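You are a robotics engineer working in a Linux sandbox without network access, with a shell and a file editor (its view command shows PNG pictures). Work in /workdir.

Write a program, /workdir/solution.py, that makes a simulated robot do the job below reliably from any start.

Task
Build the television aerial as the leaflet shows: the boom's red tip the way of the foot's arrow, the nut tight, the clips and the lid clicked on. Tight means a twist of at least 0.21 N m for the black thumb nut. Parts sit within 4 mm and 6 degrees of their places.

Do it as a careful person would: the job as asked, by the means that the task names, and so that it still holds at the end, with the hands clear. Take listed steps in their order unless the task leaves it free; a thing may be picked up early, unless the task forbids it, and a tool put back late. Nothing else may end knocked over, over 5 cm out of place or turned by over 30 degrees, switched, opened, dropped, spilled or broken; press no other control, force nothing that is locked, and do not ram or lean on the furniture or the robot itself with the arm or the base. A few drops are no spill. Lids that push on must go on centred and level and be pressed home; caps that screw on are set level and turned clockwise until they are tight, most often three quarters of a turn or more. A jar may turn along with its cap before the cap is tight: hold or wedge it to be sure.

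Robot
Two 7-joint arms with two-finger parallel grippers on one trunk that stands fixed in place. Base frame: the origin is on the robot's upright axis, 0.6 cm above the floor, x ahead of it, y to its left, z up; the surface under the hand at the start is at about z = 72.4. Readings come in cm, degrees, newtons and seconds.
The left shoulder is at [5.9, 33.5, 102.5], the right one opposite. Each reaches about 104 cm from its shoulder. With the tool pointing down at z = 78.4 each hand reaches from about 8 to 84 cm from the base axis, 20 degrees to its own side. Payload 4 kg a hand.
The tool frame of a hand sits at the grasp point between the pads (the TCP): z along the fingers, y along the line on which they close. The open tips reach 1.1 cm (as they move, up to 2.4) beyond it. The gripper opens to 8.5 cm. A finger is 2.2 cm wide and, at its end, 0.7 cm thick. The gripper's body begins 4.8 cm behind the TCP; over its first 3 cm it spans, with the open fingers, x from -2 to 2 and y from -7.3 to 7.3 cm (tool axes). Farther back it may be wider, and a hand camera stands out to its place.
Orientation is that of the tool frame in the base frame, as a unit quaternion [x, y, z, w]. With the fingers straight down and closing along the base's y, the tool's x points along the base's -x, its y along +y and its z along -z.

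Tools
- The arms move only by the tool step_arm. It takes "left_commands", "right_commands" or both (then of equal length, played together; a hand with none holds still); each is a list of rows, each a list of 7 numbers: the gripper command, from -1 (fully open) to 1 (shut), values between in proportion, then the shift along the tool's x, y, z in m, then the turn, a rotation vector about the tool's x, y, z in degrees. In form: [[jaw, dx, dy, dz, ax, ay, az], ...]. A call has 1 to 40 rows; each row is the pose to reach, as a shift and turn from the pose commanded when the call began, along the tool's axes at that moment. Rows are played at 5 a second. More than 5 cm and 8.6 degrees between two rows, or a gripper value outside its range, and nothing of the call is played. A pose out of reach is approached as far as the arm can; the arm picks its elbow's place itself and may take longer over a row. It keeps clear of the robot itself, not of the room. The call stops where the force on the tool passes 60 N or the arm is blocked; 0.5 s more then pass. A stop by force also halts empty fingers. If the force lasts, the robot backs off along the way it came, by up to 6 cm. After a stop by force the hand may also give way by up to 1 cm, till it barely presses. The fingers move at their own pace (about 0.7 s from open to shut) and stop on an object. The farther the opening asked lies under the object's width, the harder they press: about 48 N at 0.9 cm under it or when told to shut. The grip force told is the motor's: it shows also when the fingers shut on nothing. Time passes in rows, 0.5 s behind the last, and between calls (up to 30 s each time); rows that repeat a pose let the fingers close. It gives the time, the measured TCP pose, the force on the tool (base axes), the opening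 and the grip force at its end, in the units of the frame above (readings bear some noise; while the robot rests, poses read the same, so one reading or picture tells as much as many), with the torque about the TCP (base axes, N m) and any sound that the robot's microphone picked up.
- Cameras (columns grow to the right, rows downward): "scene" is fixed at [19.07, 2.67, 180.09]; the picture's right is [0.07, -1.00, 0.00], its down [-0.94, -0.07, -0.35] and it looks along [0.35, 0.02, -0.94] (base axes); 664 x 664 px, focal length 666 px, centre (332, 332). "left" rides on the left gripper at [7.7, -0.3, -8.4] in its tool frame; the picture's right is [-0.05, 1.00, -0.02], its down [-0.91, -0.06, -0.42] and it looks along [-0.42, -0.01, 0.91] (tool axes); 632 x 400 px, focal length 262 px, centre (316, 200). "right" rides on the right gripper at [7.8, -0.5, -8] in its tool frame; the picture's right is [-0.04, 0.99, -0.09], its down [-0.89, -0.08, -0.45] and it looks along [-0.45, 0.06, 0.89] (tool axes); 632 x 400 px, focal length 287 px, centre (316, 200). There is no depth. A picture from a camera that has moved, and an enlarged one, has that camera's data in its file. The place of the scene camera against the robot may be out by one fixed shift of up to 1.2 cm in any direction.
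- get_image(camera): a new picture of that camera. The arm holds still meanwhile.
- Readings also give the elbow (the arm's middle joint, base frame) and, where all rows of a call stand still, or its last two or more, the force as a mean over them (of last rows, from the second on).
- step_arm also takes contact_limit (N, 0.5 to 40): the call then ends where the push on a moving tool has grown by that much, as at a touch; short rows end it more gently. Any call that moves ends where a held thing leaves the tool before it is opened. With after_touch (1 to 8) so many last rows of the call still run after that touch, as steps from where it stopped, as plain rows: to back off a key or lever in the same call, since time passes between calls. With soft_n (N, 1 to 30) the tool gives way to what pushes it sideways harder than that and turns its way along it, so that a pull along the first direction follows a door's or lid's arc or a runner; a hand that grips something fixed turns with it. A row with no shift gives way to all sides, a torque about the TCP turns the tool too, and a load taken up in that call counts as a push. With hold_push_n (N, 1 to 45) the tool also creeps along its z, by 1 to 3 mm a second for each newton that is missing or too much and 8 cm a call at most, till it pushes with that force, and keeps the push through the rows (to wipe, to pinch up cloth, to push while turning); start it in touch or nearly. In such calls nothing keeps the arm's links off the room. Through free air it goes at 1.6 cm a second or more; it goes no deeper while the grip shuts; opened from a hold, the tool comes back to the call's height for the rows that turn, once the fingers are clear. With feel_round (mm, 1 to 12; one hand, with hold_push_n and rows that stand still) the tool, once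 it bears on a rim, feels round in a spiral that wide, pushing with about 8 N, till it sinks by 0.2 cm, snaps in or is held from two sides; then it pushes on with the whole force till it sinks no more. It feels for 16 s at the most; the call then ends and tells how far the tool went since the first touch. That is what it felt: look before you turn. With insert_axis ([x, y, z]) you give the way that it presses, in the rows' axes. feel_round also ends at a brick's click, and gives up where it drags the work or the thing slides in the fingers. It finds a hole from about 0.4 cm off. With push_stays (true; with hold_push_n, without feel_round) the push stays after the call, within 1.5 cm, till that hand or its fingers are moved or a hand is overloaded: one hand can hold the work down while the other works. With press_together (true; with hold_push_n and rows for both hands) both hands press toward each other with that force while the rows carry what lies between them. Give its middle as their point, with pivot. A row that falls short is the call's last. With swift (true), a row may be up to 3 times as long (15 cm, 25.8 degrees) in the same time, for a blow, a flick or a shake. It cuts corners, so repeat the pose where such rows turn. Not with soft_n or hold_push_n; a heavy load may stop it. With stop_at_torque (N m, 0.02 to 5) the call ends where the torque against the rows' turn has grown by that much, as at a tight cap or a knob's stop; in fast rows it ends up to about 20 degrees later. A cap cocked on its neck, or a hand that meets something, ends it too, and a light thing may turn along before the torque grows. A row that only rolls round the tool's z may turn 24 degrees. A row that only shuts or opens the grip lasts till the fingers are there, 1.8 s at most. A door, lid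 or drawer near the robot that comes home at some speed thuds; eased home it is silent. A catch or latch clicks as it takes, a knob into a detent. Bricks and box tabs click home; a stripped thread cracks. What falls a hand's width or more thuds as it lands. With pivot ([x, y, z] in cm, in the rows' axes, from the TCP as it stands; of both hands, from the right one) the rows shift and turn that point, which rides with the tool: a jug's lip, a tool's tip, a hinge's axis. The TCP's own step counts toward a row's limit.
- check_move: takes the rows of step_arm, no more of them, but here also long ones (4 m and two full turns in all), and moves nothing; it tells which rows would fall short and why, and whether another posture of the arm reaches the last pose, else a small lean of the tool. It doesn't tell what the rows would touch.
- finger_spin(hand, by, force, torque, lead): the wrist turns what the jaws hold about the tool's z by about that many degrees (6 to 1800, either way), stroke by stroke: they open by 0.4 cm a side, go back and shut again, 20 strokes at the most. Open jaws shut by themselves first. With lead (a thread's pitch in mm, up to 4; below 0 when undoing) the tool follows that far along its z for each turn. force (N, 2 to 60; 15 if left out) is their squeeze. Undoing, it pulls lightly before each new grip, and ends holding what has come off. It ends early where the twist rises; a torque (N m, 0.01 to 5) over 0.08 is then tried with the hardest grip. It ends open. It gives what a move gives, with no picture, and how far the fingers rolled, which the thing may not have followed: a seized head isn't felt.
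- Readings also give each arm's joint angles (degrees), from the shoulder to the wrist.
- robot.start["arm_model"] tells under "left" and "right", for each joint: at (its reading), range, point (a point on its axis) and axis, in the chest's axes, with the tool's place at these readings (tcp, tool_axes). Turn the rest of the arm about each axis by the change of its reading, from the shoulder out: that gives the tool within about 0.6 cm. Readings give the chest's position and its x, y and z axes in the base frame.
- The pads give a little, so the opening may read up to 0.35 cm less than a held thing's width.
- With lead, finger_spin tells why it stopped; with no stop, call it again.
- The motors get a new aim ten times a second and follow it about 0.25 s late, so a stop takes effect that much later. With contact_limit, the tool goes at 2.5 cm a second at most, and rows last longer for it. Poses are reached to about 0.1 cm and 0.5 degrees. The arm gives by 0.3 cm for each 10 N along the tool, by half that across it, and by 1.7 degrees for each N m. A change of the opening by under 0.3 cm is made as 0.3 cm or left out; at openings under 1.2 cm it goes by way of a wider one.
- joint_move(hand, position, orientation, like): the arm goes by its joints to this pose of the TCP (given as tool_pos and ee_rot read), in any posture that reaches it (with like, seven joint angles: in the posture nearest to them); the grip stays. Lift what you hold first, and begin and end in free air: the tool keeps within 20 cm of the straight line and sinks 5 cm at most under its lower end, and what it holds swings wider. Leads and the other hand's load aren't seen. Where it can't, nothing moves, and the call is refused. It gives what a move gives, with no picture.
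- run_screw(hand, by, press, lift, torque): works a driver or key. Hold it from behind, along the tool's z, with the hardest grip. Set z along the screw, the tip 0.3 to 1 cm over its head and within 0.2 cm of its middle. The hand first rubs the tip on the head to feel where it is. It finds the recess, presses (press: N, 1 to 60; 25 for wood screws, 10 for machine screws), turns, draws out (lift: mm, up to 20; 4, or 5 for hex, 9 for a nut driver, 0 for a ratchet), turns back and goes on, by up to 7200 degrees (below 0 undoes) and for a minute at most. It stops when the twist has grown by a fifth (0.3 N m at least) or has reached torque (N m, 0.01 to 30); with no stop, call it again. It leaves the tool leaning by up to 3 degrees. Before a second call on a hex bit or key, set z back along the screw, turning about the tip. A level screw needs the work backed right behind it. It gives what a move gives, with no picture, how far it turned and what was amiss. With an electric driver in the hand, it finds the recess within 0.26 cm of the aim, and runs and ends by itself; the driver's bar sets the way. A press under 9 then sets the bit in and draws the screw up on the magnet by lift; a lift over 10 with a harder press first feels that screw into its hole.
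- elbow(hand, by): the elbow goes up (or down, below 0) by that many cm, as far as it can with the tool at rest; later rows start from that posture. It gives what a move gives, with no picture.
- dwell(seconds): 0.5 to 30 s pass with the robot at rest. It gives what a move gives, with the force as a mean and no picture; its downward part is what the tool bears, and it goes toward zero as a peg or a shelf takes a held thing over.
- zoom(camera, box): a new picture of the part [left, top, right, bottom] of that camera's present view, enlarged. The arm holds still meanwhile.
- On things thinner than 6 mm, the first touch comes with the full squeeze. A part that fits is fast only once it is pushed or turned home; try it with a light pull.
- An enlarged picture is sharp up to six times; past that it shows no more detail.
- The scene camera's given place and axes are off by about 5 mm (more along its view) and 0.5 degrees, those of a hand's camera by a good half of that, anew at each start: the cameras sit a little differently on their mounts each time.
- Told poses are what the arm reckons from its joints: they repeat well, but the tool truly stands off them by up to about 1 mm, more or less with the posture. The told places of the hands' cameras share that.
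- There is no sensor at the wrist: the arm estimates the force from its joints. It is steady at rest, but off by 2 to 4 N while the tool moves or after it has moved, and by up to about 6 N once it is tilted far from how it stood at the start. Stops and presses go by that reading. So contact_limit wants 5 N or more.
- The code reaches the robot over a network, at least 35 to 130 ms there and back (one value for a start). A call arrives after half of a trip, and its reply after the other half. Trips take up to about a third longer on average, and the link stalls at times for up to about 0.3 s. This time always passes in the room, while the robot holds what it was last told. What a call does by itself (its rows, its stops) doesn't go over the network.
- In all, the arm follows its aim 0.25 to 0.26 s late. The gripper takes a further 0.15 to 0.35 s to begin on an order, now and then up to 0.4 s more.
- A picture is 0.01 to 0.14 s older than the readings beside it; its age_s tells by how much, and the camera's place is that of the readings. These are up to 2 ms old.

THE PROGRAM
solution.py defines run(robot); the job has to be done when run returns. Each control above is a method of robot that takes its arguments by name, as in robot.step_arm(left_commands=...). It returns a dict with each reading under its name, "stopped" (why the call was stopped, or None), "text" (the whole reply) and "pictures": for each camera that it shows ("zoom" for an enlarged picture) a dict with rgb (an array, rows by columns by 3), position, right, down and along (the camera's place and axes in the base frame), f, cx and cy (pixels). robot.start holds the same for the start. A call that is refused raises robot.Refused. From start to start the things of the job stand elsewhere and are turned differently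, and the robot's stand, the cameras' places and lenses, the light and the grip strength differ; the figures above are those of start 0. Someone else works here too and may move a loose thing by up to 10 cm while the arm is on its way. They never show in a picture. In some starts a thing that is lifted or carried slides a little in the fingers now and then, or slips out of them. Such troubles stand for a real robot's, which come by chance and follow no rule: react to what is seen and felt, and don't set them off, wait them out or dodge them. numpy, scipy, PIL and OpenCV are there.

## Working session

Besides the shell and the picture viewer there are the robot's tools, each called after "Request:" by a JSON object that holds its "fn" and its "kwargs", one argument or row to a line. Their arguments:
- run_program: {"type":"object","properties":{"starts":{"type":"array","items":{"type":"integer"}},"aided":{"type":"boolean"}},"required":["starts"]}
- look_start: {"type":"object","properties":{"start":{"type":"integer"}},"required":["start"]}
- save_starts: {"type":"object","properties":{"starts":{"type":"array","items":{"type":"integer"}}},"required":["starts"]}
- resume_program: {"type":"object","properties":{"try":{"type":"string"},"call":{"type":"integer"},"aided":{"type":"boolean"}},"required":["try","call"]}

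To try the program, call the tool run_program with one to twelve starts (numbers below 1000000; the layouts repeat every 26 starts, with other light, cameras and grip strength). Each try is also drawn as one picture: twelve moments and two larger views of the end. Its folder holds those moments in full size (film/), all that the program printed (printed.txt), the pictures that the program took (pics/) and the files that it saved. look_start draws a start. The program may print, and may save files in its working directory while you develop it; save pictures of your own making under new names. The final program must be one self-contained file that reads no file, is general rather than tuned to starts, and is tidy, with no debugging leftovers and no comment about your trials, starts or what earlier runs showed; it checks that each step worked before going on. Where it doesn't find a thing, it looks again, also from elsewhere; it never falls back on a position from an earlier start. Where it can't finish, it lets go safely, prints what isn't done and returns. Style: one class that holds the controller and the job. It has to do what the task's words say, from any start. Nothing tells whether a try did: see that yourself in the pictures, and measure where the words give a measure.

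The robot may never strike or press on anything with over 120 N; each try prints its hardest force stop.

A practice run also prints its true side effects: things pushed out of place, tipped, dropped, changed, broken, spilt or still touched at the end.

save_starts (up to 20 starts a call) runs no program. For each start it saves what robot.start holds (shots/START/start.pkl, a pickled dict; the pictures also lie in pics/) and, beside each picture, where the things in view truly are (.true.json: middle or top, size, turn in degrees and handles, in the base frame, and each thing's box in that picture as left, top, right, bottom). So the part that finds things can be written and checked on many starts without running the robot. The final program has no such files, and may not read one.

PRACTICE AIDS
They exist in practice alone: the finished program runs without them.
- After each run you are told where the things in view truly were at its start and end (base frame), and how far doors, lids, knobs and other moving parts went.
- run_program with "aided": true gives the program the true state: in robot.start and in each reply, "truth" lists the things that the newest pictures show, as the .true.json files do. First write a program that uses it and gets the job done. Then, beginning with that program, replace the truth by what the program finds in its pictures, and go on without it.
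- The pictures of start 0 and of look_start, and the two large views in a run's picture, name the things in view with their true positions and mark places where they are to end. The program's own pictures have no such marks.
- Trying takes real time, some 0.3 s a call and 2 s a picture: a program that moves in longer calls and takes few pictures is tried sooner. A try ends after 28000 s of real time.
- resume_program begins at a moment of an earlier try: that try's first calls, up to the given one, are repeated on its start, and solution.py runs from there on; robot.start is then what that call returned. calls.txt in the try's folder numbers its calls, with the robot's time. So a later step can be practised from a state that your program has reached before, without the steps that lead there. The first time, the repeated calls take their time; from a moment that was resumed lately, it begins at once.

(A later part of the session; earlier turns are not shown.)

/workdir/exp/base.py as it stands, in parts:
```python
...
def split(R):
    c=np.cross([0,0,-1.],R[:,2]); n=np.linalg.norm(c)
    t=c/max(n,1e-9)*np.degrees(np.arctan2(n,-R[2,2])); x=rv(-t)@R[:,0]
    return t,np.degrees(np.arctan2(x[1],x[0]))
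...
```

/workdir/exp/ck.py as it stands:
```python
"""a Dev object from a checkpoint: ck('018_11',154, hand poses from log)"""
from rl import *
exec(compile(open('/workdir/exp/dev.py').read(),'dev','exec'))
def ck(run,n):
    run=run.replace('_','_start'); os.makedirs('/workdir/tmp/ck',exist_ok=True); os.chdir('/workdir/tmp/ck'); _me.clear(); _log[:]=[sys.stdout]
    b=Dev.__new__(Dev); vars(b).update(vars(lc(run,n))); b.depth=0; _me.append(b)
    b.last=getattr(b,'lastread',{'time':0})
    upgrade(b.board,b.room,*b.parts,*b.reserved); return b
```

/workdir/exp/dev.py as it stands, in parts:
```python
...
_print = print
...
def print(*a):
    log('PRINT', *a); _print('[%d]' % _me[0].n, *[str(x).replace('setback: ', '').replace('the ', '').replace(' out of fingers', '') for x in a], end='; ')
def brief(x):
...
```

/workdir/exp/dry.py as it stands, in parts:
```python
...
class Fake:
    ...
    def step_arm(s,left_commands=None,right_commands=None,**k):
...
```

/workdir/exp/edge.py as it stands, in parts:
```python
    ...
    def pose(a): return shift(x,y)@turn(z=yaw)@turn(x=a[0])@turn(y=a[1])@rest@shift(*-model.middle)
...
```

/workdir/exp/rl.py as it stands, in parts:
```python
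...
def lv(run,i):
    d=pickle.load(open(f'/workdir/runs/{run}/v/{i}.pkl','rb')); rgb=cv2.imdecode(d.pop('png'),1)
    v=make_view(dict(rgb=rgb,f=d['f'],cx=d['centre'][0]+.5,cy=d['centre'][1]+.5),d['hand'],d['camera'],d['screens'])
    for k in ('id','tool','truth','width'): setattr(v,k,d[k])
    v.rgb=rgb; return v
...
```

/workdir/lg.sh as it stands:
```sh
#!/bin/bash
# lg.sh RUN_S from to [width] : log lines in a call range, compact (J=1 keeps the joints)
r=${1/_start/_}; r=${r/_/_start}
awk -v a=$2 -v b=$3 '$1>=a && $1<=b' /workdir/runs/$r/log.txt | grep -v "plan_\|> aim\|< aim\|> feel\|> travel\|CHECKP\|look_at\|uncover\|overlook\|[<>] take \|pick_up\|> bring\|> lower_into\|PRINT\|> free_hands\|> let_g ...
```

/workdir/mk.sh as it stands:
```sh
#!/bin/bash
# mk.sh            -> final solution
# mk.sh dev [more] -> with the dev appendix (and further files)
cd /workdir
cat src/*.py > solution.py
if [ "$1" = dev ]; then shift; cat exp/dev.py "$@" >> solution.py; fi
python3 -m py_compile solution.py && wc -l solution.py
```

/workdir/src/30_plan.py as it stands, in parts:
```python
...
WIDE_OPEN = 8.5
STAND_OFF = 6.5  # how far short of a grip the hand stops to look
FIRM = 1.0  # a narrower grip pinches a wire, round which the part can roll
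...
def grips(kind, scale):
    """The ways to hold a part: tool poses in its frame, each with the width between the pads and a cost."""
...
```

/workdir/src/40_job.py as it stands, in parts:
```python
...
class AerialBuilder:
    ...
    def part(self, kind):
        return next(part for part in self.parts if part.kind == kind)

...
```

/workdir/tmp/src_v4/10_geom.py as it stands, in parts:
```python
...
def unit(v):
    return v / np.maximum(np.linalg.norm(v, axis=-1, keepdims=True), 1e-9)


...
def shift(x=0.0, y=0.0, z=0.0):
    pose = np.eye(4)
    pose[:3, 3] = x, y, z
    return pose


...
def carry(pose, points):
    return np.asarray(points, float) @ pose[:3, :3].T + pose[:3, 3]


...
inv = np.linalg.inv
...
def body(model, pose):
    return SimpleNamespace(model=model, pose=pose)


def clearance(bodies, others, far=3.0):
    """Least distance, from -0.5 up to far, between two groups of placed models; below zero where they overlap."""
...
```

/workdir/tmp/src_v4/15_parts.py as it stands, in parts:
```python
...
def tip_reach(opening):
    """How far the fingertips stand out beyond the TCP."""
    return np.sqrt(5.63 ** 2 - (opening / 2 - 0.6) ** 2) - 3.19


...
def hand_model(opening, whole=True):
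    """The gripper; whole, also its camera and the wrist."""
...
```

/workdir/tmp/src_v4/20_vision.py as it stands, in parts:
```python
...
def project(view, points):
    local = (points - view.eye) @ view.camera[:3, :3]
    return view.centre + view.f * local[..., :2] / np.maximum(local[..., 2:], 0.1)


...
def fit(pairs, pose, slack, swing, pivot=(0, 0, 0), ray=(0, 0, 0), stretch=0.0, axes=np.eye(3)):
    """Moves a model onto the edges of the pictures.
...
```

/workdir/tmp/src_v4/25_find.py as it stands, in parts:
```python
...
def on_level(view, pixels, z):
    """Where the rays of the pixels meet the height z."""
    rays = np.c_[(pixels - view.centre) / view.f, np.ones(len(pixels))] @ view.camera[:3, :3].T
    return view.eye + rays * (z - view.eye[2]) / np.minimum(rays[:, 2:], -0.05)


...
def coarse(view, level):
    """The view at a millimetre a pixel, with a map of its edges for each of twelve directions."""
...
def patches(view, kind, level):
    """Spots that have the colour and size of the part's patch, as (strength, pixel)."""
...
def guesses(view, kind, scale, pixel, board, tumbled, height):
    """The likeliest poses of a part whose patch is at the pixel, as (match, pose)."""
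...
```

View /workdir/tmp/a.png

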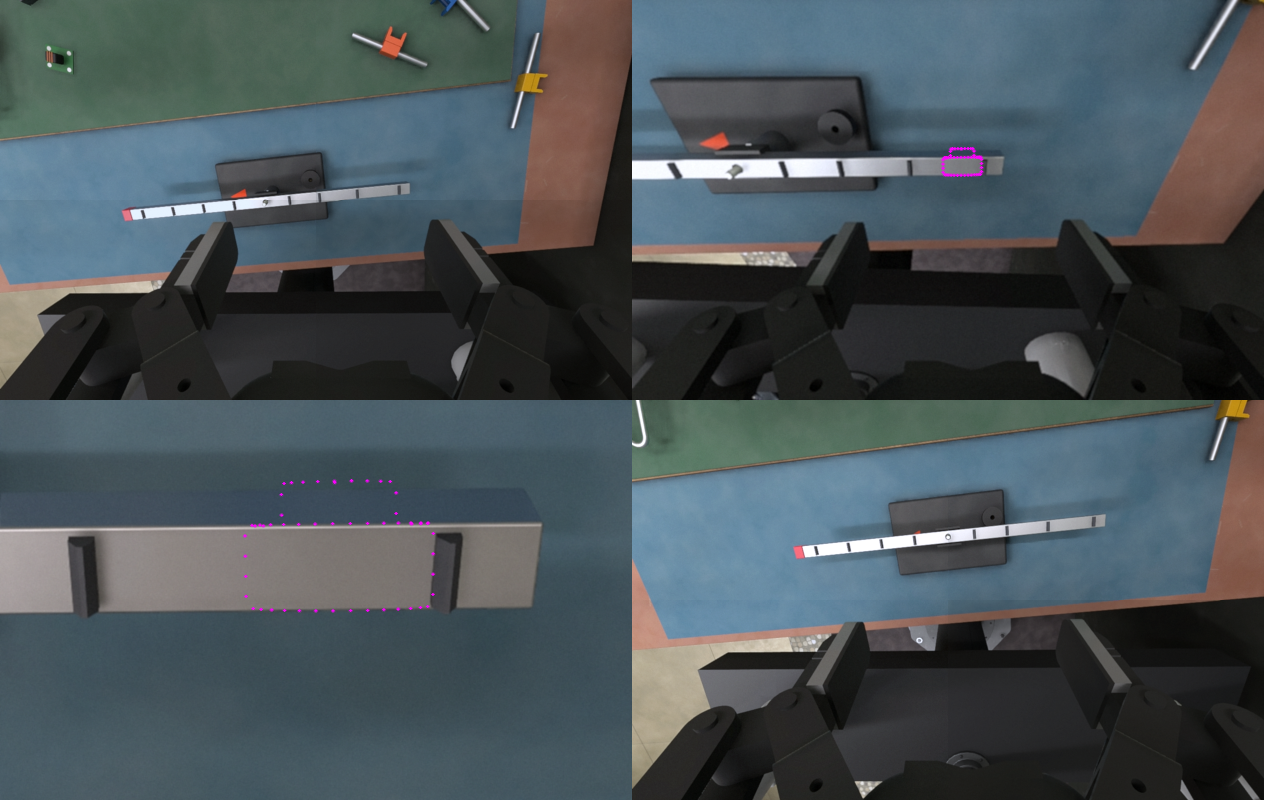

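```bash
cd /workdir && cat > solution.py <<'E'
import numpy as np
from scipy.spatial.transform import Rotation
def run(robot):
    l=dict(robot.start); h='left'
    def go(zs,**k):
        R=Rotation.from_quat(l[h+'_ee_rot']).as_matrix()
        r=robot.step_arm(**{h+'_commands':[[1,*(R.T@[0,0,z/100]),0,0,0] for z in zs]},**k); l.update(r)
        print(zs,l['time'],l[h+'_tool_pos'],l[h+'_contact_force'],l[h+'_torque'],r['stopped'],[x for x in r['text'].split('\n') if not x.startswith(('left','right','chest','time','stop'))])
    go([0,0]); go([.8]); go([0,0,0]); go([0]*8); go([.4,.8,1.2,1.6]); go([0,0,0]); go([0]*8); go([.5,1,1.5,2]); go([0,0,0])
E
```

```text
(no output)
```

Request:
{"fn": "resume_program", "kwargs": {
  "try": "024_start65",
  "call": 136
}}

```text
start 65: the program ran to its end; ended at 181 s after 9 calls; force stops 0; side effects: ae foot is still touched; picture: runs/025_start65/film.png
truly, at the start (base frame, cm): aerial foot middle [71.5, 4.5, 77.9], turned 82.0 degrees; aerial boom middle [57.4, 2.3, 74.6], turned 85.0 degrees; green balun board middle [65.8, 25.0, 74.4], turned 95.0 degrees; black thumb nut middle [79.9, -23.2, 74.5], turned 98.0 degrees; long reflector rod middle [70.5, 39.0, 75.2], turned 82.0 degrees; folded dipole loop middle [71.1, 32.2, 75.3], turned -79.0 degrees; grey dipole lid middle [75.6, 25.5, 74.3], turned -173.0 degrees; blue director rod middle [58.5, -26.4, 75.2], turned 109.0 degrees; blue director rod middle [69.6, -39.7, 74.2], turned -88.0 degrees; yellow director rod middle [76.9, -32.9, 74.4], turned -84.0 degrees; yellow director rod middle [56.9, -33.2, 75.2], turned -58.0 degrees; orange director rod middle [43.2, -19.5, 73.7], turned -180.0 degrees; orange director rod middle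 [71.9, -23.5, 74.4], turned 5.0 degrees
truly, at the end (base frame, cm): aerial foot middle [70.7, 4.7, 77.9], turned 82.0 degrees; aerial boom middle [32.5, 7.9, 73.8], turned 86.0 degrees; green balun board middle [65.8, 25.0, 74.4], turned 95.0 degrees; black thumb nut middle [79.9, -23.2, 74.5], turned 98.0 degrees; long reflector rod middle [70.5, 39.0, 75.2], turned 82.0 degrees; folded dipole loop middle [71.1, 32.2, 75.3], turned -79.0 degrees; grey dipole lid middle [75.6, 25.5, 74.3], turned -173.0 degrees; blue director rod middle [58.5, -26.4, 75.2], turned 109.0 degrees; blue director rod middle [69.6, -39.7, 74.1], turned -88.0 degrees; yellow director rod middle [76.9, -32.9, 74.4], turned -74.0 degrees; yellow director rod middle [56.9, -33.2, 75.2], turned -58.0 degrees; orange director rod middle [61.6, -15.7, 74.4], turned -2.0 degrees; orange director rod middle [71.9, -23.5, 74.4], turned 3.0 degrees; green work board middle [68.6, 1.7, 73.2], turned -95.0 degrees; aerial leaflet middle [95.8, -0.5, 85.8], turned -95.0 degrees; tall glass valve middle [75.4, 49.2, 78.8], turned -125.0 degrees
[0, 0] 169.1 [71.54, 4.49, 78.9] [-3.1, 1.1, -0.9] [-0.16, -0.38, 0.16] None []
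[0.8] 169.9 [71.53, 4.49, 78.9] [2.2, -1.1, -9.8] [0.01, 0.11, -0.13] None []
[0, 0, 0] 171.0 [71.51, 4.5, 78.91] [1.8, -1.1, -10.0] [0.02, 0.09, -0.1] None []
[0, 0, 0, 0, 0, 0, 0, 0] 173.2 [71.5, 4.51, 78.91] [0.8, -0.6, -11.1] [-0.19, -0.46, 0.06] None []
[0.4, 0.8, 1.2, 1.6] 174.6 [71.1, 4.66, 78.92] [3.2, -0.4, -11.6] [-0.2, -0.01, -0.12] None []
[0, 0, 0] 175.7 [71.09, 4.66, 78.92] [2.6, 1.5, -14.5] [-0.35, -0.53, 0.1] None []
[0, 0, 0, 0, 0, 0, 0, 0] 177.9 [71.08, 4.65, 78.93] [0.2, 2.7, -12.3] [-0.15, -0.71, -0.09] None []
[0.5, 1, 1.5, 2] 179.8 [70.65, 4.63, 78.96] [-4.9, 3.7, -6.2] [-0.32, -0.62, 0.12] stopped in row 4 (left hand): the arm was blocked; the commanded pose is now the measured one []
[0, 0, 0] 180.9 [70.65, 4.62, 78.96] [-4.5, 3.2, -6.3] [-0.24, -0.59, 0.12] None []
```

```bash
cd /workdir && ./mk.sh dev; cd exp; python3 rl.py 024_68:497_close 024_68:506 024_68:507; cat > /tmp/q.py <<'E'
import sys; sys.path.insert(0,'/workdir/exp')
from ck import *
from ck import _print
b=ck('024_68',502); p=[p for p in b.parts if p.kind=='orange' and not p.built][0]; w=grips('orange',b.scale); g=p.pose@w.poses[12543]
B=inv(b.board.pose)
_print(brief(p),brief(g),b.scale,'tip',carry(B@g,(0,0,tip_reach(.7))),'in part',carry(w.poses[12543],(0,0,tip_reach(.7))),w.poses[12543][:3,:3], 'y axis',g[:3,1])
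_print([carry(B@p.pose,np.array([0,y,2.35])*b.scale) for y in (-5.5,0,5.5)], brief(b.board.pose),b.board.half)
for o in (2.2,.7):
  _print([carry(B@g,(x,s*(o/2+t),tip_reach(o))) for x in (-1.1,1.1) for s in (-1,1) for t in (0,.7)])
E
OMP_NUM_THREADS=1 python3 /tmp/q.py
```

```text
1885 solution.py
orangeP(77.41 -45.46 74.90 y47.4 t92.1) T(74.91 -40.98 77.35 y-47 l24,-2) 0.937 tip [  8.78 -40.38   0.26] in part [0.06 4.09 2.22] [[-0.39  0.31  0.87]
 [-0.91 -0.   -0.41]
 [-0.13 -0.95  0.28]] y axis [-0.67 -0.69 -0.27]
[array([ 15.87, -46.26,  -0.54]), array([ 11.92, -42.99,  -0.06]), array([  7.96, -39.73,   0.42])] P(69.25 -0.28 74.88 y-3.0 t0.0) [14.75 40.21]
[array([  8.75, -38.83,   0.24]), array([  9.19, -38.32,   0.43]), array([  7.36, -40.42,  -0.37]), array([  6.91, -40.93,  -0.56]), array([ 10.19, -40.34,   0.91]), array([ 10.64, -39.83,   1.1 ]), array([  8.8 , -41.94,   0.3 ]), array([  8.36, -42.44,   0.11])]
[array([  8.28, -39.37,   0.02]), array([  8.72, -38.86,   0.21]), array([  7.84, -39.88,  -0.18]), array([  7.39, -40.38,  -0.37]), array([  9.73, -40.88,   0.69]), array([ 10.17, -40.38,   0.88]), array([  9.28, -41.39,   0.49]), array([  8.84, -41.9 ,   0.3 ])]
```

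View /workdir/tmp/a.png

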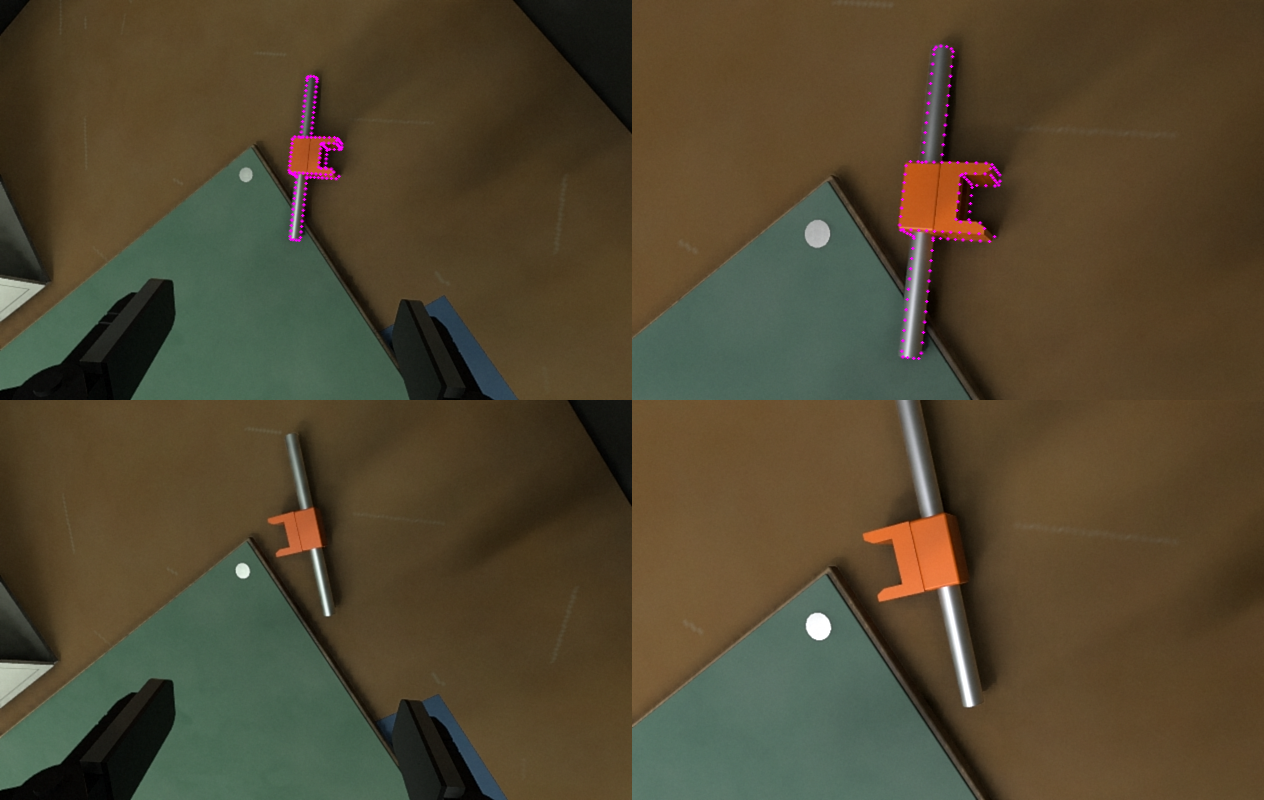

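```bash
cd /workdir && ./lg.sh 024_44 450 497 150 | grep "close_on\|RAISE\|free_place P\|{6.0}\|refit y"; ./lg.sh 024_68 333 338 150 | grep "close_on\|RAISE\|free_place P\| \. "; cat > /tmp/q.py <<'E'
import sys; sys.path.insert(0,'/workdir/exp')
from ck import *
from ck import _print
for run,n in (('024_44',457),('024_44',470),('024_44',483),('024_68',338),('023_42',425)):
    b=ck(run,n); (h,p),=b.held.items(); ways=grips(p.kind,b.scale)
    i=np.abs(ways.poses-p.grip).sum((1,2)).argmin()
    out=[]
    for grip in (ways.poses[i],p.grip):
        giving=[body(hand_model(round(p.width + play, 1)), grip) for play in (0, 1.8)]
        out.append([round(clearance([body(hand_model(round(min(ways.widths[k] + play, WIDE_OPEN), 1)),ways.poses[k] @ shift(z=-back)) for play, back in ((0, 0), (1.6, 0), (1.6, 2), (WIDE_OPEN, STAND_OFF))],giving,1),2) for k in np.flatnonzero((ways.widths > FIRM) & (ways.poses[:, 2, 2] < -0.999))])
    _print(run,n,(inv(ways.poses[i])@p.grip)[:3,3],np.array(out).ravel())
E
OMP_NUM_THREADS=1 python3 /tmp/q.py; ./lg.sh 024_67 176 200 170 | grep -v "joint"; ./lg.sh 024_47 138 150 170
```

```text
453 refit yellowP(71.77 -31.07 73.76 y46.8 t89.7) sc 0.81 sc 0.81 n249 mv [ 0.08 -0.05 0.14] 1.9
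453 > close_on right yellowP(71.77 -31.07 73.76 y46.8 t89.7) 12608 2.21
455 . r 17 {6.0} T(70.04 -26.96 75.77 y-43 l6,7) F [-0.4,-2.9,1.3] w 2.19 g 0.0 
457 RAISE the yellow cant be handed over as it is held
458 < free_place P(66.74 -31.75 73.64 y46.9 t90.0)
460 . r 10 {6.0} T(65.05 -27.62 75.71 y-43 l6,6) F [-0.7,-2.3,1.6] w 0.73 g 74.9 STOP row 10: touch 
466 refit yellowP(66.75 -31.74 73.89 y47.5 t91.1) sc 0.81 sc 0.81 n230 mv [0.02 0.02 0.12] 1.2
466 > close_on right yellowP(66.75 -31.74 73.89 y47.5 t91.1) 12661 2.21
468 . r 17 {6.0} T(65.23 -27.33 75.43 y-43 l-1,-1) F [0.5,-1.5,1.1] w 2.16 g 0.1 
470 RAISE the yellow cant be handed over as it is held
471 < free_place P(62.53 -37.43 73.64 y47.2 t90.0)
473 . r 10 {6.0} T(61.07 -33.02 75.38 y-43 l0,-0) F [-1.1,-2.0,1.4] w 0.68 g 73.7 STOP row 10: touch 
479 refit yellowP(62.60 -37.43 73.89 y47.7 t91.7) sc 0.81 sc 0.81 n228 mv [ 0.02 -0.01 0.06] 1.8
479 > close_on right yellowP(62.60 -37.43 73.89 y47.7 t91.7) 12661 2.21
481 . r 17 {6.0} T(61.08 -33.02 75.43 y-42 l-1,-1) F [-0.5,-1.1,3.7] w 2.24 g 0.0 
483 RAISE the yellow cant be handed over as it is held
484 < free_place P(57.01 -27.97 73.64 y85.5 t90.0)
486 . r 10 {6.0} T(53.07 -25.49 75.37 y-5 l0,-0) F [-0.1,-3.2,2.2] w 0.68 g 74.8 STOP row 10: touch 
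492 refit yellowP(56.95 -27.95 73.75 y85.3 t90.3) sc 0.87 sc 0.87 n276 mv [-0.02 0.06 -0.05] 0.8
492 > close_on right yellowP(56.95 -27.95 73.75 y85.3 t90.3) 10501 2.21
494 . r 18 {6.0} T(61.25 -26.05 75.37 y-5 l-0,-0) F [-1.1,-2.0,5.5] w 2.24 g 0.1 
334 > close_on right blueP(63.92 -38.99 75.50 y-148.8 t89.2) 12607 2.21
335 . r 2 T(65.06 -42.98 83.52 y122 l-6,-4) F [-0.7,2.3,-2.3] w 2.24 g 0.0 
336 . r 17 {6.0} T(64.35 -43.48 77.23 y121 l-8,-5) F [-0.2,0.5,-0.7] w 2.24 g 0.0 
337 . r 2 T(64.34 -43.48 77.25 y121 l-8,-5) F [-0.5,0.4,-0.3] w 0.72 g 55.5 
338 . r 11 {10.0} T(64.42 -43.49 81.23 y121 l-8,-5) F [-0.9,1.4,-2.9] w 0.72 g 55.7 
338 RAISE the blue cant be handed over as it is held
024_44 457 [ 0.07  0.   -0.02] [0.21 0.21 0.21 0.21 0.21 0.21 0.14 0.14 0.14 0.14 0.14 0.14]
024_44 470 [0.02 0.   0.11] [0.21 0.21 0.21 0.21 0.21 0.21 0.19 0.19 0.19 0.19 0.19 0.19]
024_44 483 [0.03 0.   0.1 ] [0.21 0.21 0.21 0.21 0.21 0.21 0.18 0.18 0.18 0.18 0.18 0.18]
024_68 338 [ 0.05  0.   -0.03] [0.22 0.22 0.22 0.22 0.22 0.22 0.17 0.17 0.17 0.17 0.17 0.17]
023_42 425 [ 0.03  0.   -0.05] [0.23 0.23 0.23 0.23 0.23 0.23 0.2  0.2  0.2  0.2  0.2  0.2 ]
177 refit_held nutP(35.63 2.84 83.23 y124.0 t0.4) sc 0.87 n128 mv [ 0. -0.07 -0.09] 0.6 sc 0.87 n128 mv [-0.01 -0.09 -0.13] 0.6 
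177 refit_aerial sc 0.85 n510 mv [ 0.01 -0.02 0.02] 0.1 []
177 refit footP(35.67 2.93 73.88 y94.3 t0.3) True sc 0.82 n351 mv [ 0.01 0.04 -0. ] 0.3 
178 . r 1 T(35.58 2.96 85.07 y50 l0,-1) F [0.3,-0.8,0.5] w 2.6 g 54.4 
179 . r 12 {7.0} T(35.62 3.02 84.25 y49 l0,-1) F [0.1,-0.8,0.9] w 2.6 g 55.0 STOP row 8: touch 
179 < bring [right nutP(35.65 2.94 81.23 y124.0 t0.6)] cpu 1.8
179 > tighten right
180 . l 2 T(39.96 41.99 103.03 y-0 l0,-0) F [-0.4,0.7,-0.7] w 4.0 g 0.1 
182 . l 14 {6.0} T(34.44 19.76 81.23 y94 l2,-25) F [0.6,0.6,-0.2] w 4.0 g 0.2 
183 . l 2 T(34.44 19.76 81.23 y94 l2,-25) F [1.3,0.5,-0.1] w 1.41 g 54.4 
184 . finge r 0 {by: 1800,lead: 1.0,torque: 0.45} T(35.60 3.00 83.96 y19 l0,-0) F [-0.2,-0.5,1.1] w 0.0 g 44.6 STOP the grip shut on nothing [fingers rolled: 210.0,stroke
185 . r 2 T(35.60 3.00 83.96 y19 l0,-0) F [-0.4,-0.5,1.2] w 4.29 g 0.1 
186 . l 2 T(34.45 19.76 81.23 y94 l2,-25) F [1.9,-0.2,0.0] w 3.96 g 0.0 
187 . l 6 T(34.25 22.45 87.06 y94 l2,-25) F [1.2,-0.8,-1.7] w 3.96 g 0.2 
188 . r 6 T(35.55 3.05 90.54 y19 l0,-0) F [0.9,0.6,0.2] w 4.29 g 0.0 
188 < tighten False
188 > check_seated right nutP(35.65 2.94 81.23 y124.0 t0.6) nut@0 0.40
189 . r 2 T(35.57 3.06 90.43 y19 l0,-0) F [0.5,0.8,0.6] w 8.51 g 0.1 
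191 refit_aerial sc 0.87 n749 mv [-0.02 0. 0.02] 0.1 []
191 refit footP(35.64 2.91 73.87 y94.4 t0.2) True sc 0.82 n304 mv [-0.01 -0.02 -0.03] 0.3 
191 refit nutP(35.62 2.91 80.44 y94.4 t0.2) False sc 0.35 n130 mv [-0.05 0.24 -0.02] 2.3 
191 RAISE the nut isnt in its seat
191 > recover
191 > withdraw
192 . l 5 T(34.13 24.62 91.66 y94 l2,-25) F [1.1,0.1,-1.7] w 3.96 g 0.0 
193 . r 5 T(35.54 3.07 95.50 y19 l0,-0) F [-0.3,-0.7,-0.2] w 8.51 g 0.0 
193 > hunt nutP(35.62 2.91 80.44 y94.4 t0.2)
193 > views_over [35.62 2.91 80.44]
138 . l 1 T(70.29 10.40 78.53 y126 l5,-8) F [3.2,-2.4,-11.8] w 2.59 g 77.9 
139 . l 1 T(70.17 10.43 78.51 y125 l5,-8) F [9.2,-3.2,-19.7] w 2.59 g 77.7 
140 . l 19 T(49.04 5.35 78.56 y125 l4,-8) F [0.3,-0.3,-32.1] w 2.59 g 77.9 
141 . l 18 T(49.34 5.03 78.30 y-14 l-0,2) F [0.9,3.1,-7.9] w 2.59 g 77.6 STOP row 18: the arm was blocked 
142 . l 20 {8.0} T(48.89 4.83 78.28 y-19 l-0,2) F [-2.9,3.9,-5.1] w 2.59 g 77.7 STOP row 5: touch 
143 . l 2 T(48.90 4.81 78.30 y-19 l-0,2) F [0.9,0.0,1.5] w 3.83 g 0.1 
144 . l 6 T(48.98 4.74 84.86 y-18 l-0,2) F [0.6,1.2,1.1] w 3.83 g 0.1 
145 . l 2 T(48.97 4.74 84.83 y-18 l-0,2) F [0.7,1.3,1.1] w 8.53 g 0.0 
147 refit_aerial sc 0.37 n542 mv [-0.47 -0.48 0. ] 0.2 []
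147 RAISE the foot has been moved
147 > recover
147 > withdraw
148 . l 5 T(48.96 4.58 89.85 y-18 l-0,2) F [1.0,0.5,0.0] w 8.53 g 0.1 
148 > hunt_aerial
148 > views_over [40.56 3. 72.48]
149 . joint l 0 T(39.51 -4.02 103.51 y-0 l14,-0) F [1.5,1.6,-0.3] w 8.53 g 0.0 
```

```bash
cd /workdir && cat src/20_vision.py; cat > /tmp/q.py <<'E'
import sys; sys.path.insert(0,'/workdir/exp')
from ck import *
from ck import _print
b=ck('024_46',204); V=[lv('024_start46',i) for i in (185,191,197)]; nut=b.part('nut'); nut.known=False
T=np.array([40.4,-3.3,74.6]); level=b.board.pose[2,3]
for v in V:
    s=coarse(v,level); P=sorted(patches(s,'nut',level),key=lambda p:-p[0])
    _print(len(P),[(k,round(float(st),3)) for k,(st,px) in enumerate(P) if np.linalg.norm(on_level(s,px,T[2])[0]-T)<2.5])
    px=project(s,T[None]); G=guesses(s,'nut',b.scale,px,b.board,True,1.2)
    for m,pose in G[:3]:
        f=fit([(nut.model,w) for w in V],pose,.25,(6,6,2),np.array([0,0,1.1]),.8*unit(pose[:3,3]-s.eye)); _print('  ',round(m,2),brief(pose),brief(f.pose),round(f.score,2),f.count)
E
OMP_NUM_THREADS=1 python3 /tmp/q.py
```

```text
# ---------------------------------------------------------------- fitting models to pictures

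PROFILE_STEP = 0.02
TONE_STEP = np.float32(1e-4)  # pictures are kept as 16-bit logarithms, so that contrast doesn't depend on the light


def make_view(picture, hand, camera, screens):
    """A picture with its camera's pose and the placed models that may stand in the way."""
    tone = cv2.GaussianBlur(np.log1p(picture["rgb"] / np.float32(25)), (0, 0), 0.8)
    return SimpleNamespace(tone=(tone / TONE_STEP).astype(np.uint16), camera=camera, eye=camera[:3, 3],
                           f=picture["f"], centre=np.array([picture["cx"], picture["cy"]]) - 0.5,
                           hand=hand, screens=screens, coarse=None)


def screened(view, bodies):
    return SimpleNamespace(**{**vars(view), "screens": view.screens + list(bodies)})


def project(view, points):
    local = (points - view.eye) @ view.camera[:3, :3]
    return view.centre + view.f * local[..., :2] / np.maximum(local[..., 2:], 0.1)


def in_sight(view, points):
    pixels = project(view, points)
    seen = ((pixels > 3) & (pixels < np.array(view.tone.shape[1::-1]) - 4)).all(1)
    for screen in view.screens:
        back = inv(screen.pose)
        seen[seen] = ~hidden(screen.model, carry(back, points[seen]), carry(back, view.eye), 0.0)
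    return seen


def tone_at(view, points):
    return TONE_STEP * cv2.remap(view.tone, project(view, points).astype(np.float32), None, cv2.INTER_LINEAR,
                                 borderMode=cv2.BORDER_REPLICATE)


def outline(model, pose, view):
    """The model's edge points that the view shows, with their tangents and normals."""
    eye = carry(inv(pose), view.eye)
    across = np.cross(model.tangents, unit(eye - model.points))
    normals = unit(across)
    points = model.points + normals * model.radii[:, None]
    seen = (np.linalg.norm(across, axis=1) > 0.3) & ~hidden(model, points, eye)
    points = carry(pose, points)
    seen[seen] = in_sight(view, points[seen])
    return points[seen], model.tangents[seen] @ pose[:3, :3].T, normals[seen] @ pose[:3, :3].T


def edge_profiles(view, points, tangents, normals, reach):
    """For each point, how much like a sharp edge (0 to 1) the picture is along its normal."""
    pixel = np.linalg.norm(points - view.eye, axis=1).mean() / view.f
    steps = round(reach / PROFILE_STEP)
    line = points[:, None] + normals[:, None] * (np.arange(-steps, steps + 1) * PROFILE_STEP)[:, None]
    tone = np.mean([tone_at(view, line + t * tangents[:, None]) for t in (-0.1, -0.03, 0.03, 0.1)], 0)
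    width = max(pixel / PROFILE_STEP, 1.2)
    slope = np.linalg.norm(ndimage.gaussian_filter1d(tone, 0.7 * width, axis=1, order=1), axis=2) * width
    around = ndimage.gaussian_filter1d(slope, 2.5 * width, axis=1)
    return np.maximum(slope - around, 0) / (0.5 * slope + 0.008)


def fit(pairs, pose, slack, swing, pivot=(0, 0, 0), ray=(0, 0, 0), stretch=0.0, axes=np.eye(3)):
    """Moves a model onto the edges of the pictures.

    pairs are (model, view); slack (cm) and swing (degrees, about the pivot) tell for each of the axes
    how far the pose may be off, ray is a further doubt along one line and stretch the doubt in size.
    Gives the pose, the change of size and a score: the share of the edges that were found.
    """
    chance = np.random.default_rng(0)
    doubt = np.diag(np.r_[np.ones(3) * slack, np.radians(np.ones(3) * swing), stretch + 1e-5] ** 2)
    for block in (doubt[:3, :3], doubt[3:6, 3:6]):
        block[:] = axes @ block @ axes.T
    doubt[:3, :3] += np.outer(ray, ray)
    stiffness, moved = inv(doubt), np.zeros(7)
    for reach, blurs in ((1.2, (0.14, 0.1, 0.07)), (0.6, (0.07, 0.05)), (0.4, ()), (0.4, ())):
        centre, sized = carry(pose, pivot), pose @ np.diag([*np.ones(3) + moved[6], 1])
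        profiles, effects = [], []
        for model, view in pairs:
            points, tangents, normals = outline(model, sized, view)
            if len(points) > 5:
                profiles.append(edge_profiles(view, points, tangents, normals, reach))
                effects.append(np.c_[normals, np.cross(points - centre, normals),
                                     ((points - pose[:3, 3]) * normals).sum(1)])
        if not profiles:
            return SimpleNamespace(pose=pose, growth=1.0, score=0.0, count=0)
        profiles, effects = np.vstack(profiles), np.vstack(effects)
        offsets = np.linspace(-reach, reach, profiles.shape[1])
        step, spread = np.zeros(7), doubt * (1.0 if reach > 1 else 0.15)
        for blur in blurs:
            soft = ndimage.gaussian_filter1d(ndimage.maximum_filter1d(
                profiles, 1 + 2 * round(blur / PROFILE_STEP / 2), axis=1), blur / PROFILE_STEP / 2, axis=1)
            soft[:, [0, -1]] = 0
            for _ in range(2):
                tries = np.vstack([step, chance.multivariate_normal(step, spread, 500)])
                cells = np.clip((tries @ effects.T + reach) / PROFILE_STEP + 0.5, 0, len(offsets) - 1)
                merit = soft[np.arange(len(soft)), cells.astype(int)].mean(1)
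                merit -= 0.002 * ((tries + moved) @ stiffness * (tries + moved)).sum(1)
                best = tries[np.argsort(-merit)[:30]]
                step = best[0]
                spread = 0.6 * (best - step).T @ (best - step) / len(best) + 0.03 * spread
        for window in (0.06, 0.05, 0.04, 0.04, 0.04, 0.04):
            miss = offsets - (effects @ step)[:, None]
            pull = profiles ** 2 * np.exp(-0.5 * (miss / window) ** 2)
            weights = pull.max(1) / 0.08 ** 2
            wanted = (pull * miss).sum(1) / (pull.sum(1) + 1e-9)
            step = step + np.linalg.solve(effects.T * weights @ effects + stiffness,
                                          effects.T @ (weights * wanted) - stiffness @ (moved + step))
        moved += step
        pose = shift(*(centre + step[:3])) @ turn(*np.degrees(step[3:6])) @ shift(*-centre) @ pose
    score = np.minimum(np.sqrt(pull.max(1)) / 0.6, 1).sum() / (len(pull) + 15)
    return SimpleNamespace(pose=pose, growth=1 + moved[6], score=score, count=len(pull))


131 []
   0.61 P(40.19 -3.30 73.48 y0.0 t0.0) P(40.27 -3.39 73.53 y-0.1 t4.6) 0.81 200
   0.5 T(40.11 -3.28 75.23 y180 l0,0) T(40.21 -3.23 75.76 y180 l0,-5) 0.63 268
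   0.48 P(40.41 -5.31 74.83 y110.0 t90.0) P(40.76 -5.25 74.27 y110.1 t94.6) 0.47 221
139 [(44, 0.06), (49, 0.053)]
   0.61 P(40.20 -3.31 73.48 y0.0 t0.0) P(40.27 -3.39 73.53 y-0.1 t4.6) 0.81 200
   0.5 T(40.20 -3.36 75.23 y180 l0,0) T(40.21 -3.23 75.75 y-180 l-0,-5) 0.63 267
   0.45 P(40.66 -2.87 74.83 y-180.0 t90.0) P(40.84 -2.28 77.58 y-177.3 t87.4) 0.53 225
138 []
   0.58 P(40.19 -3.32 73.48 y0.0 t0.0) P(40.27 -3.39 73.53 y-0.1 t4.6) 0.81 200
   0.48 T(40.11 -3.45 75.23 y180 l0,0) T(40.21 -3.23 75.76 y-180 l-0,-5) 0.63 268
   0.43 P(40.61 -2.22 74.83 y-110.0 t90.0) P(40.64 -2.04 74.83 y-109.5 t84.9) 0.48 232
```

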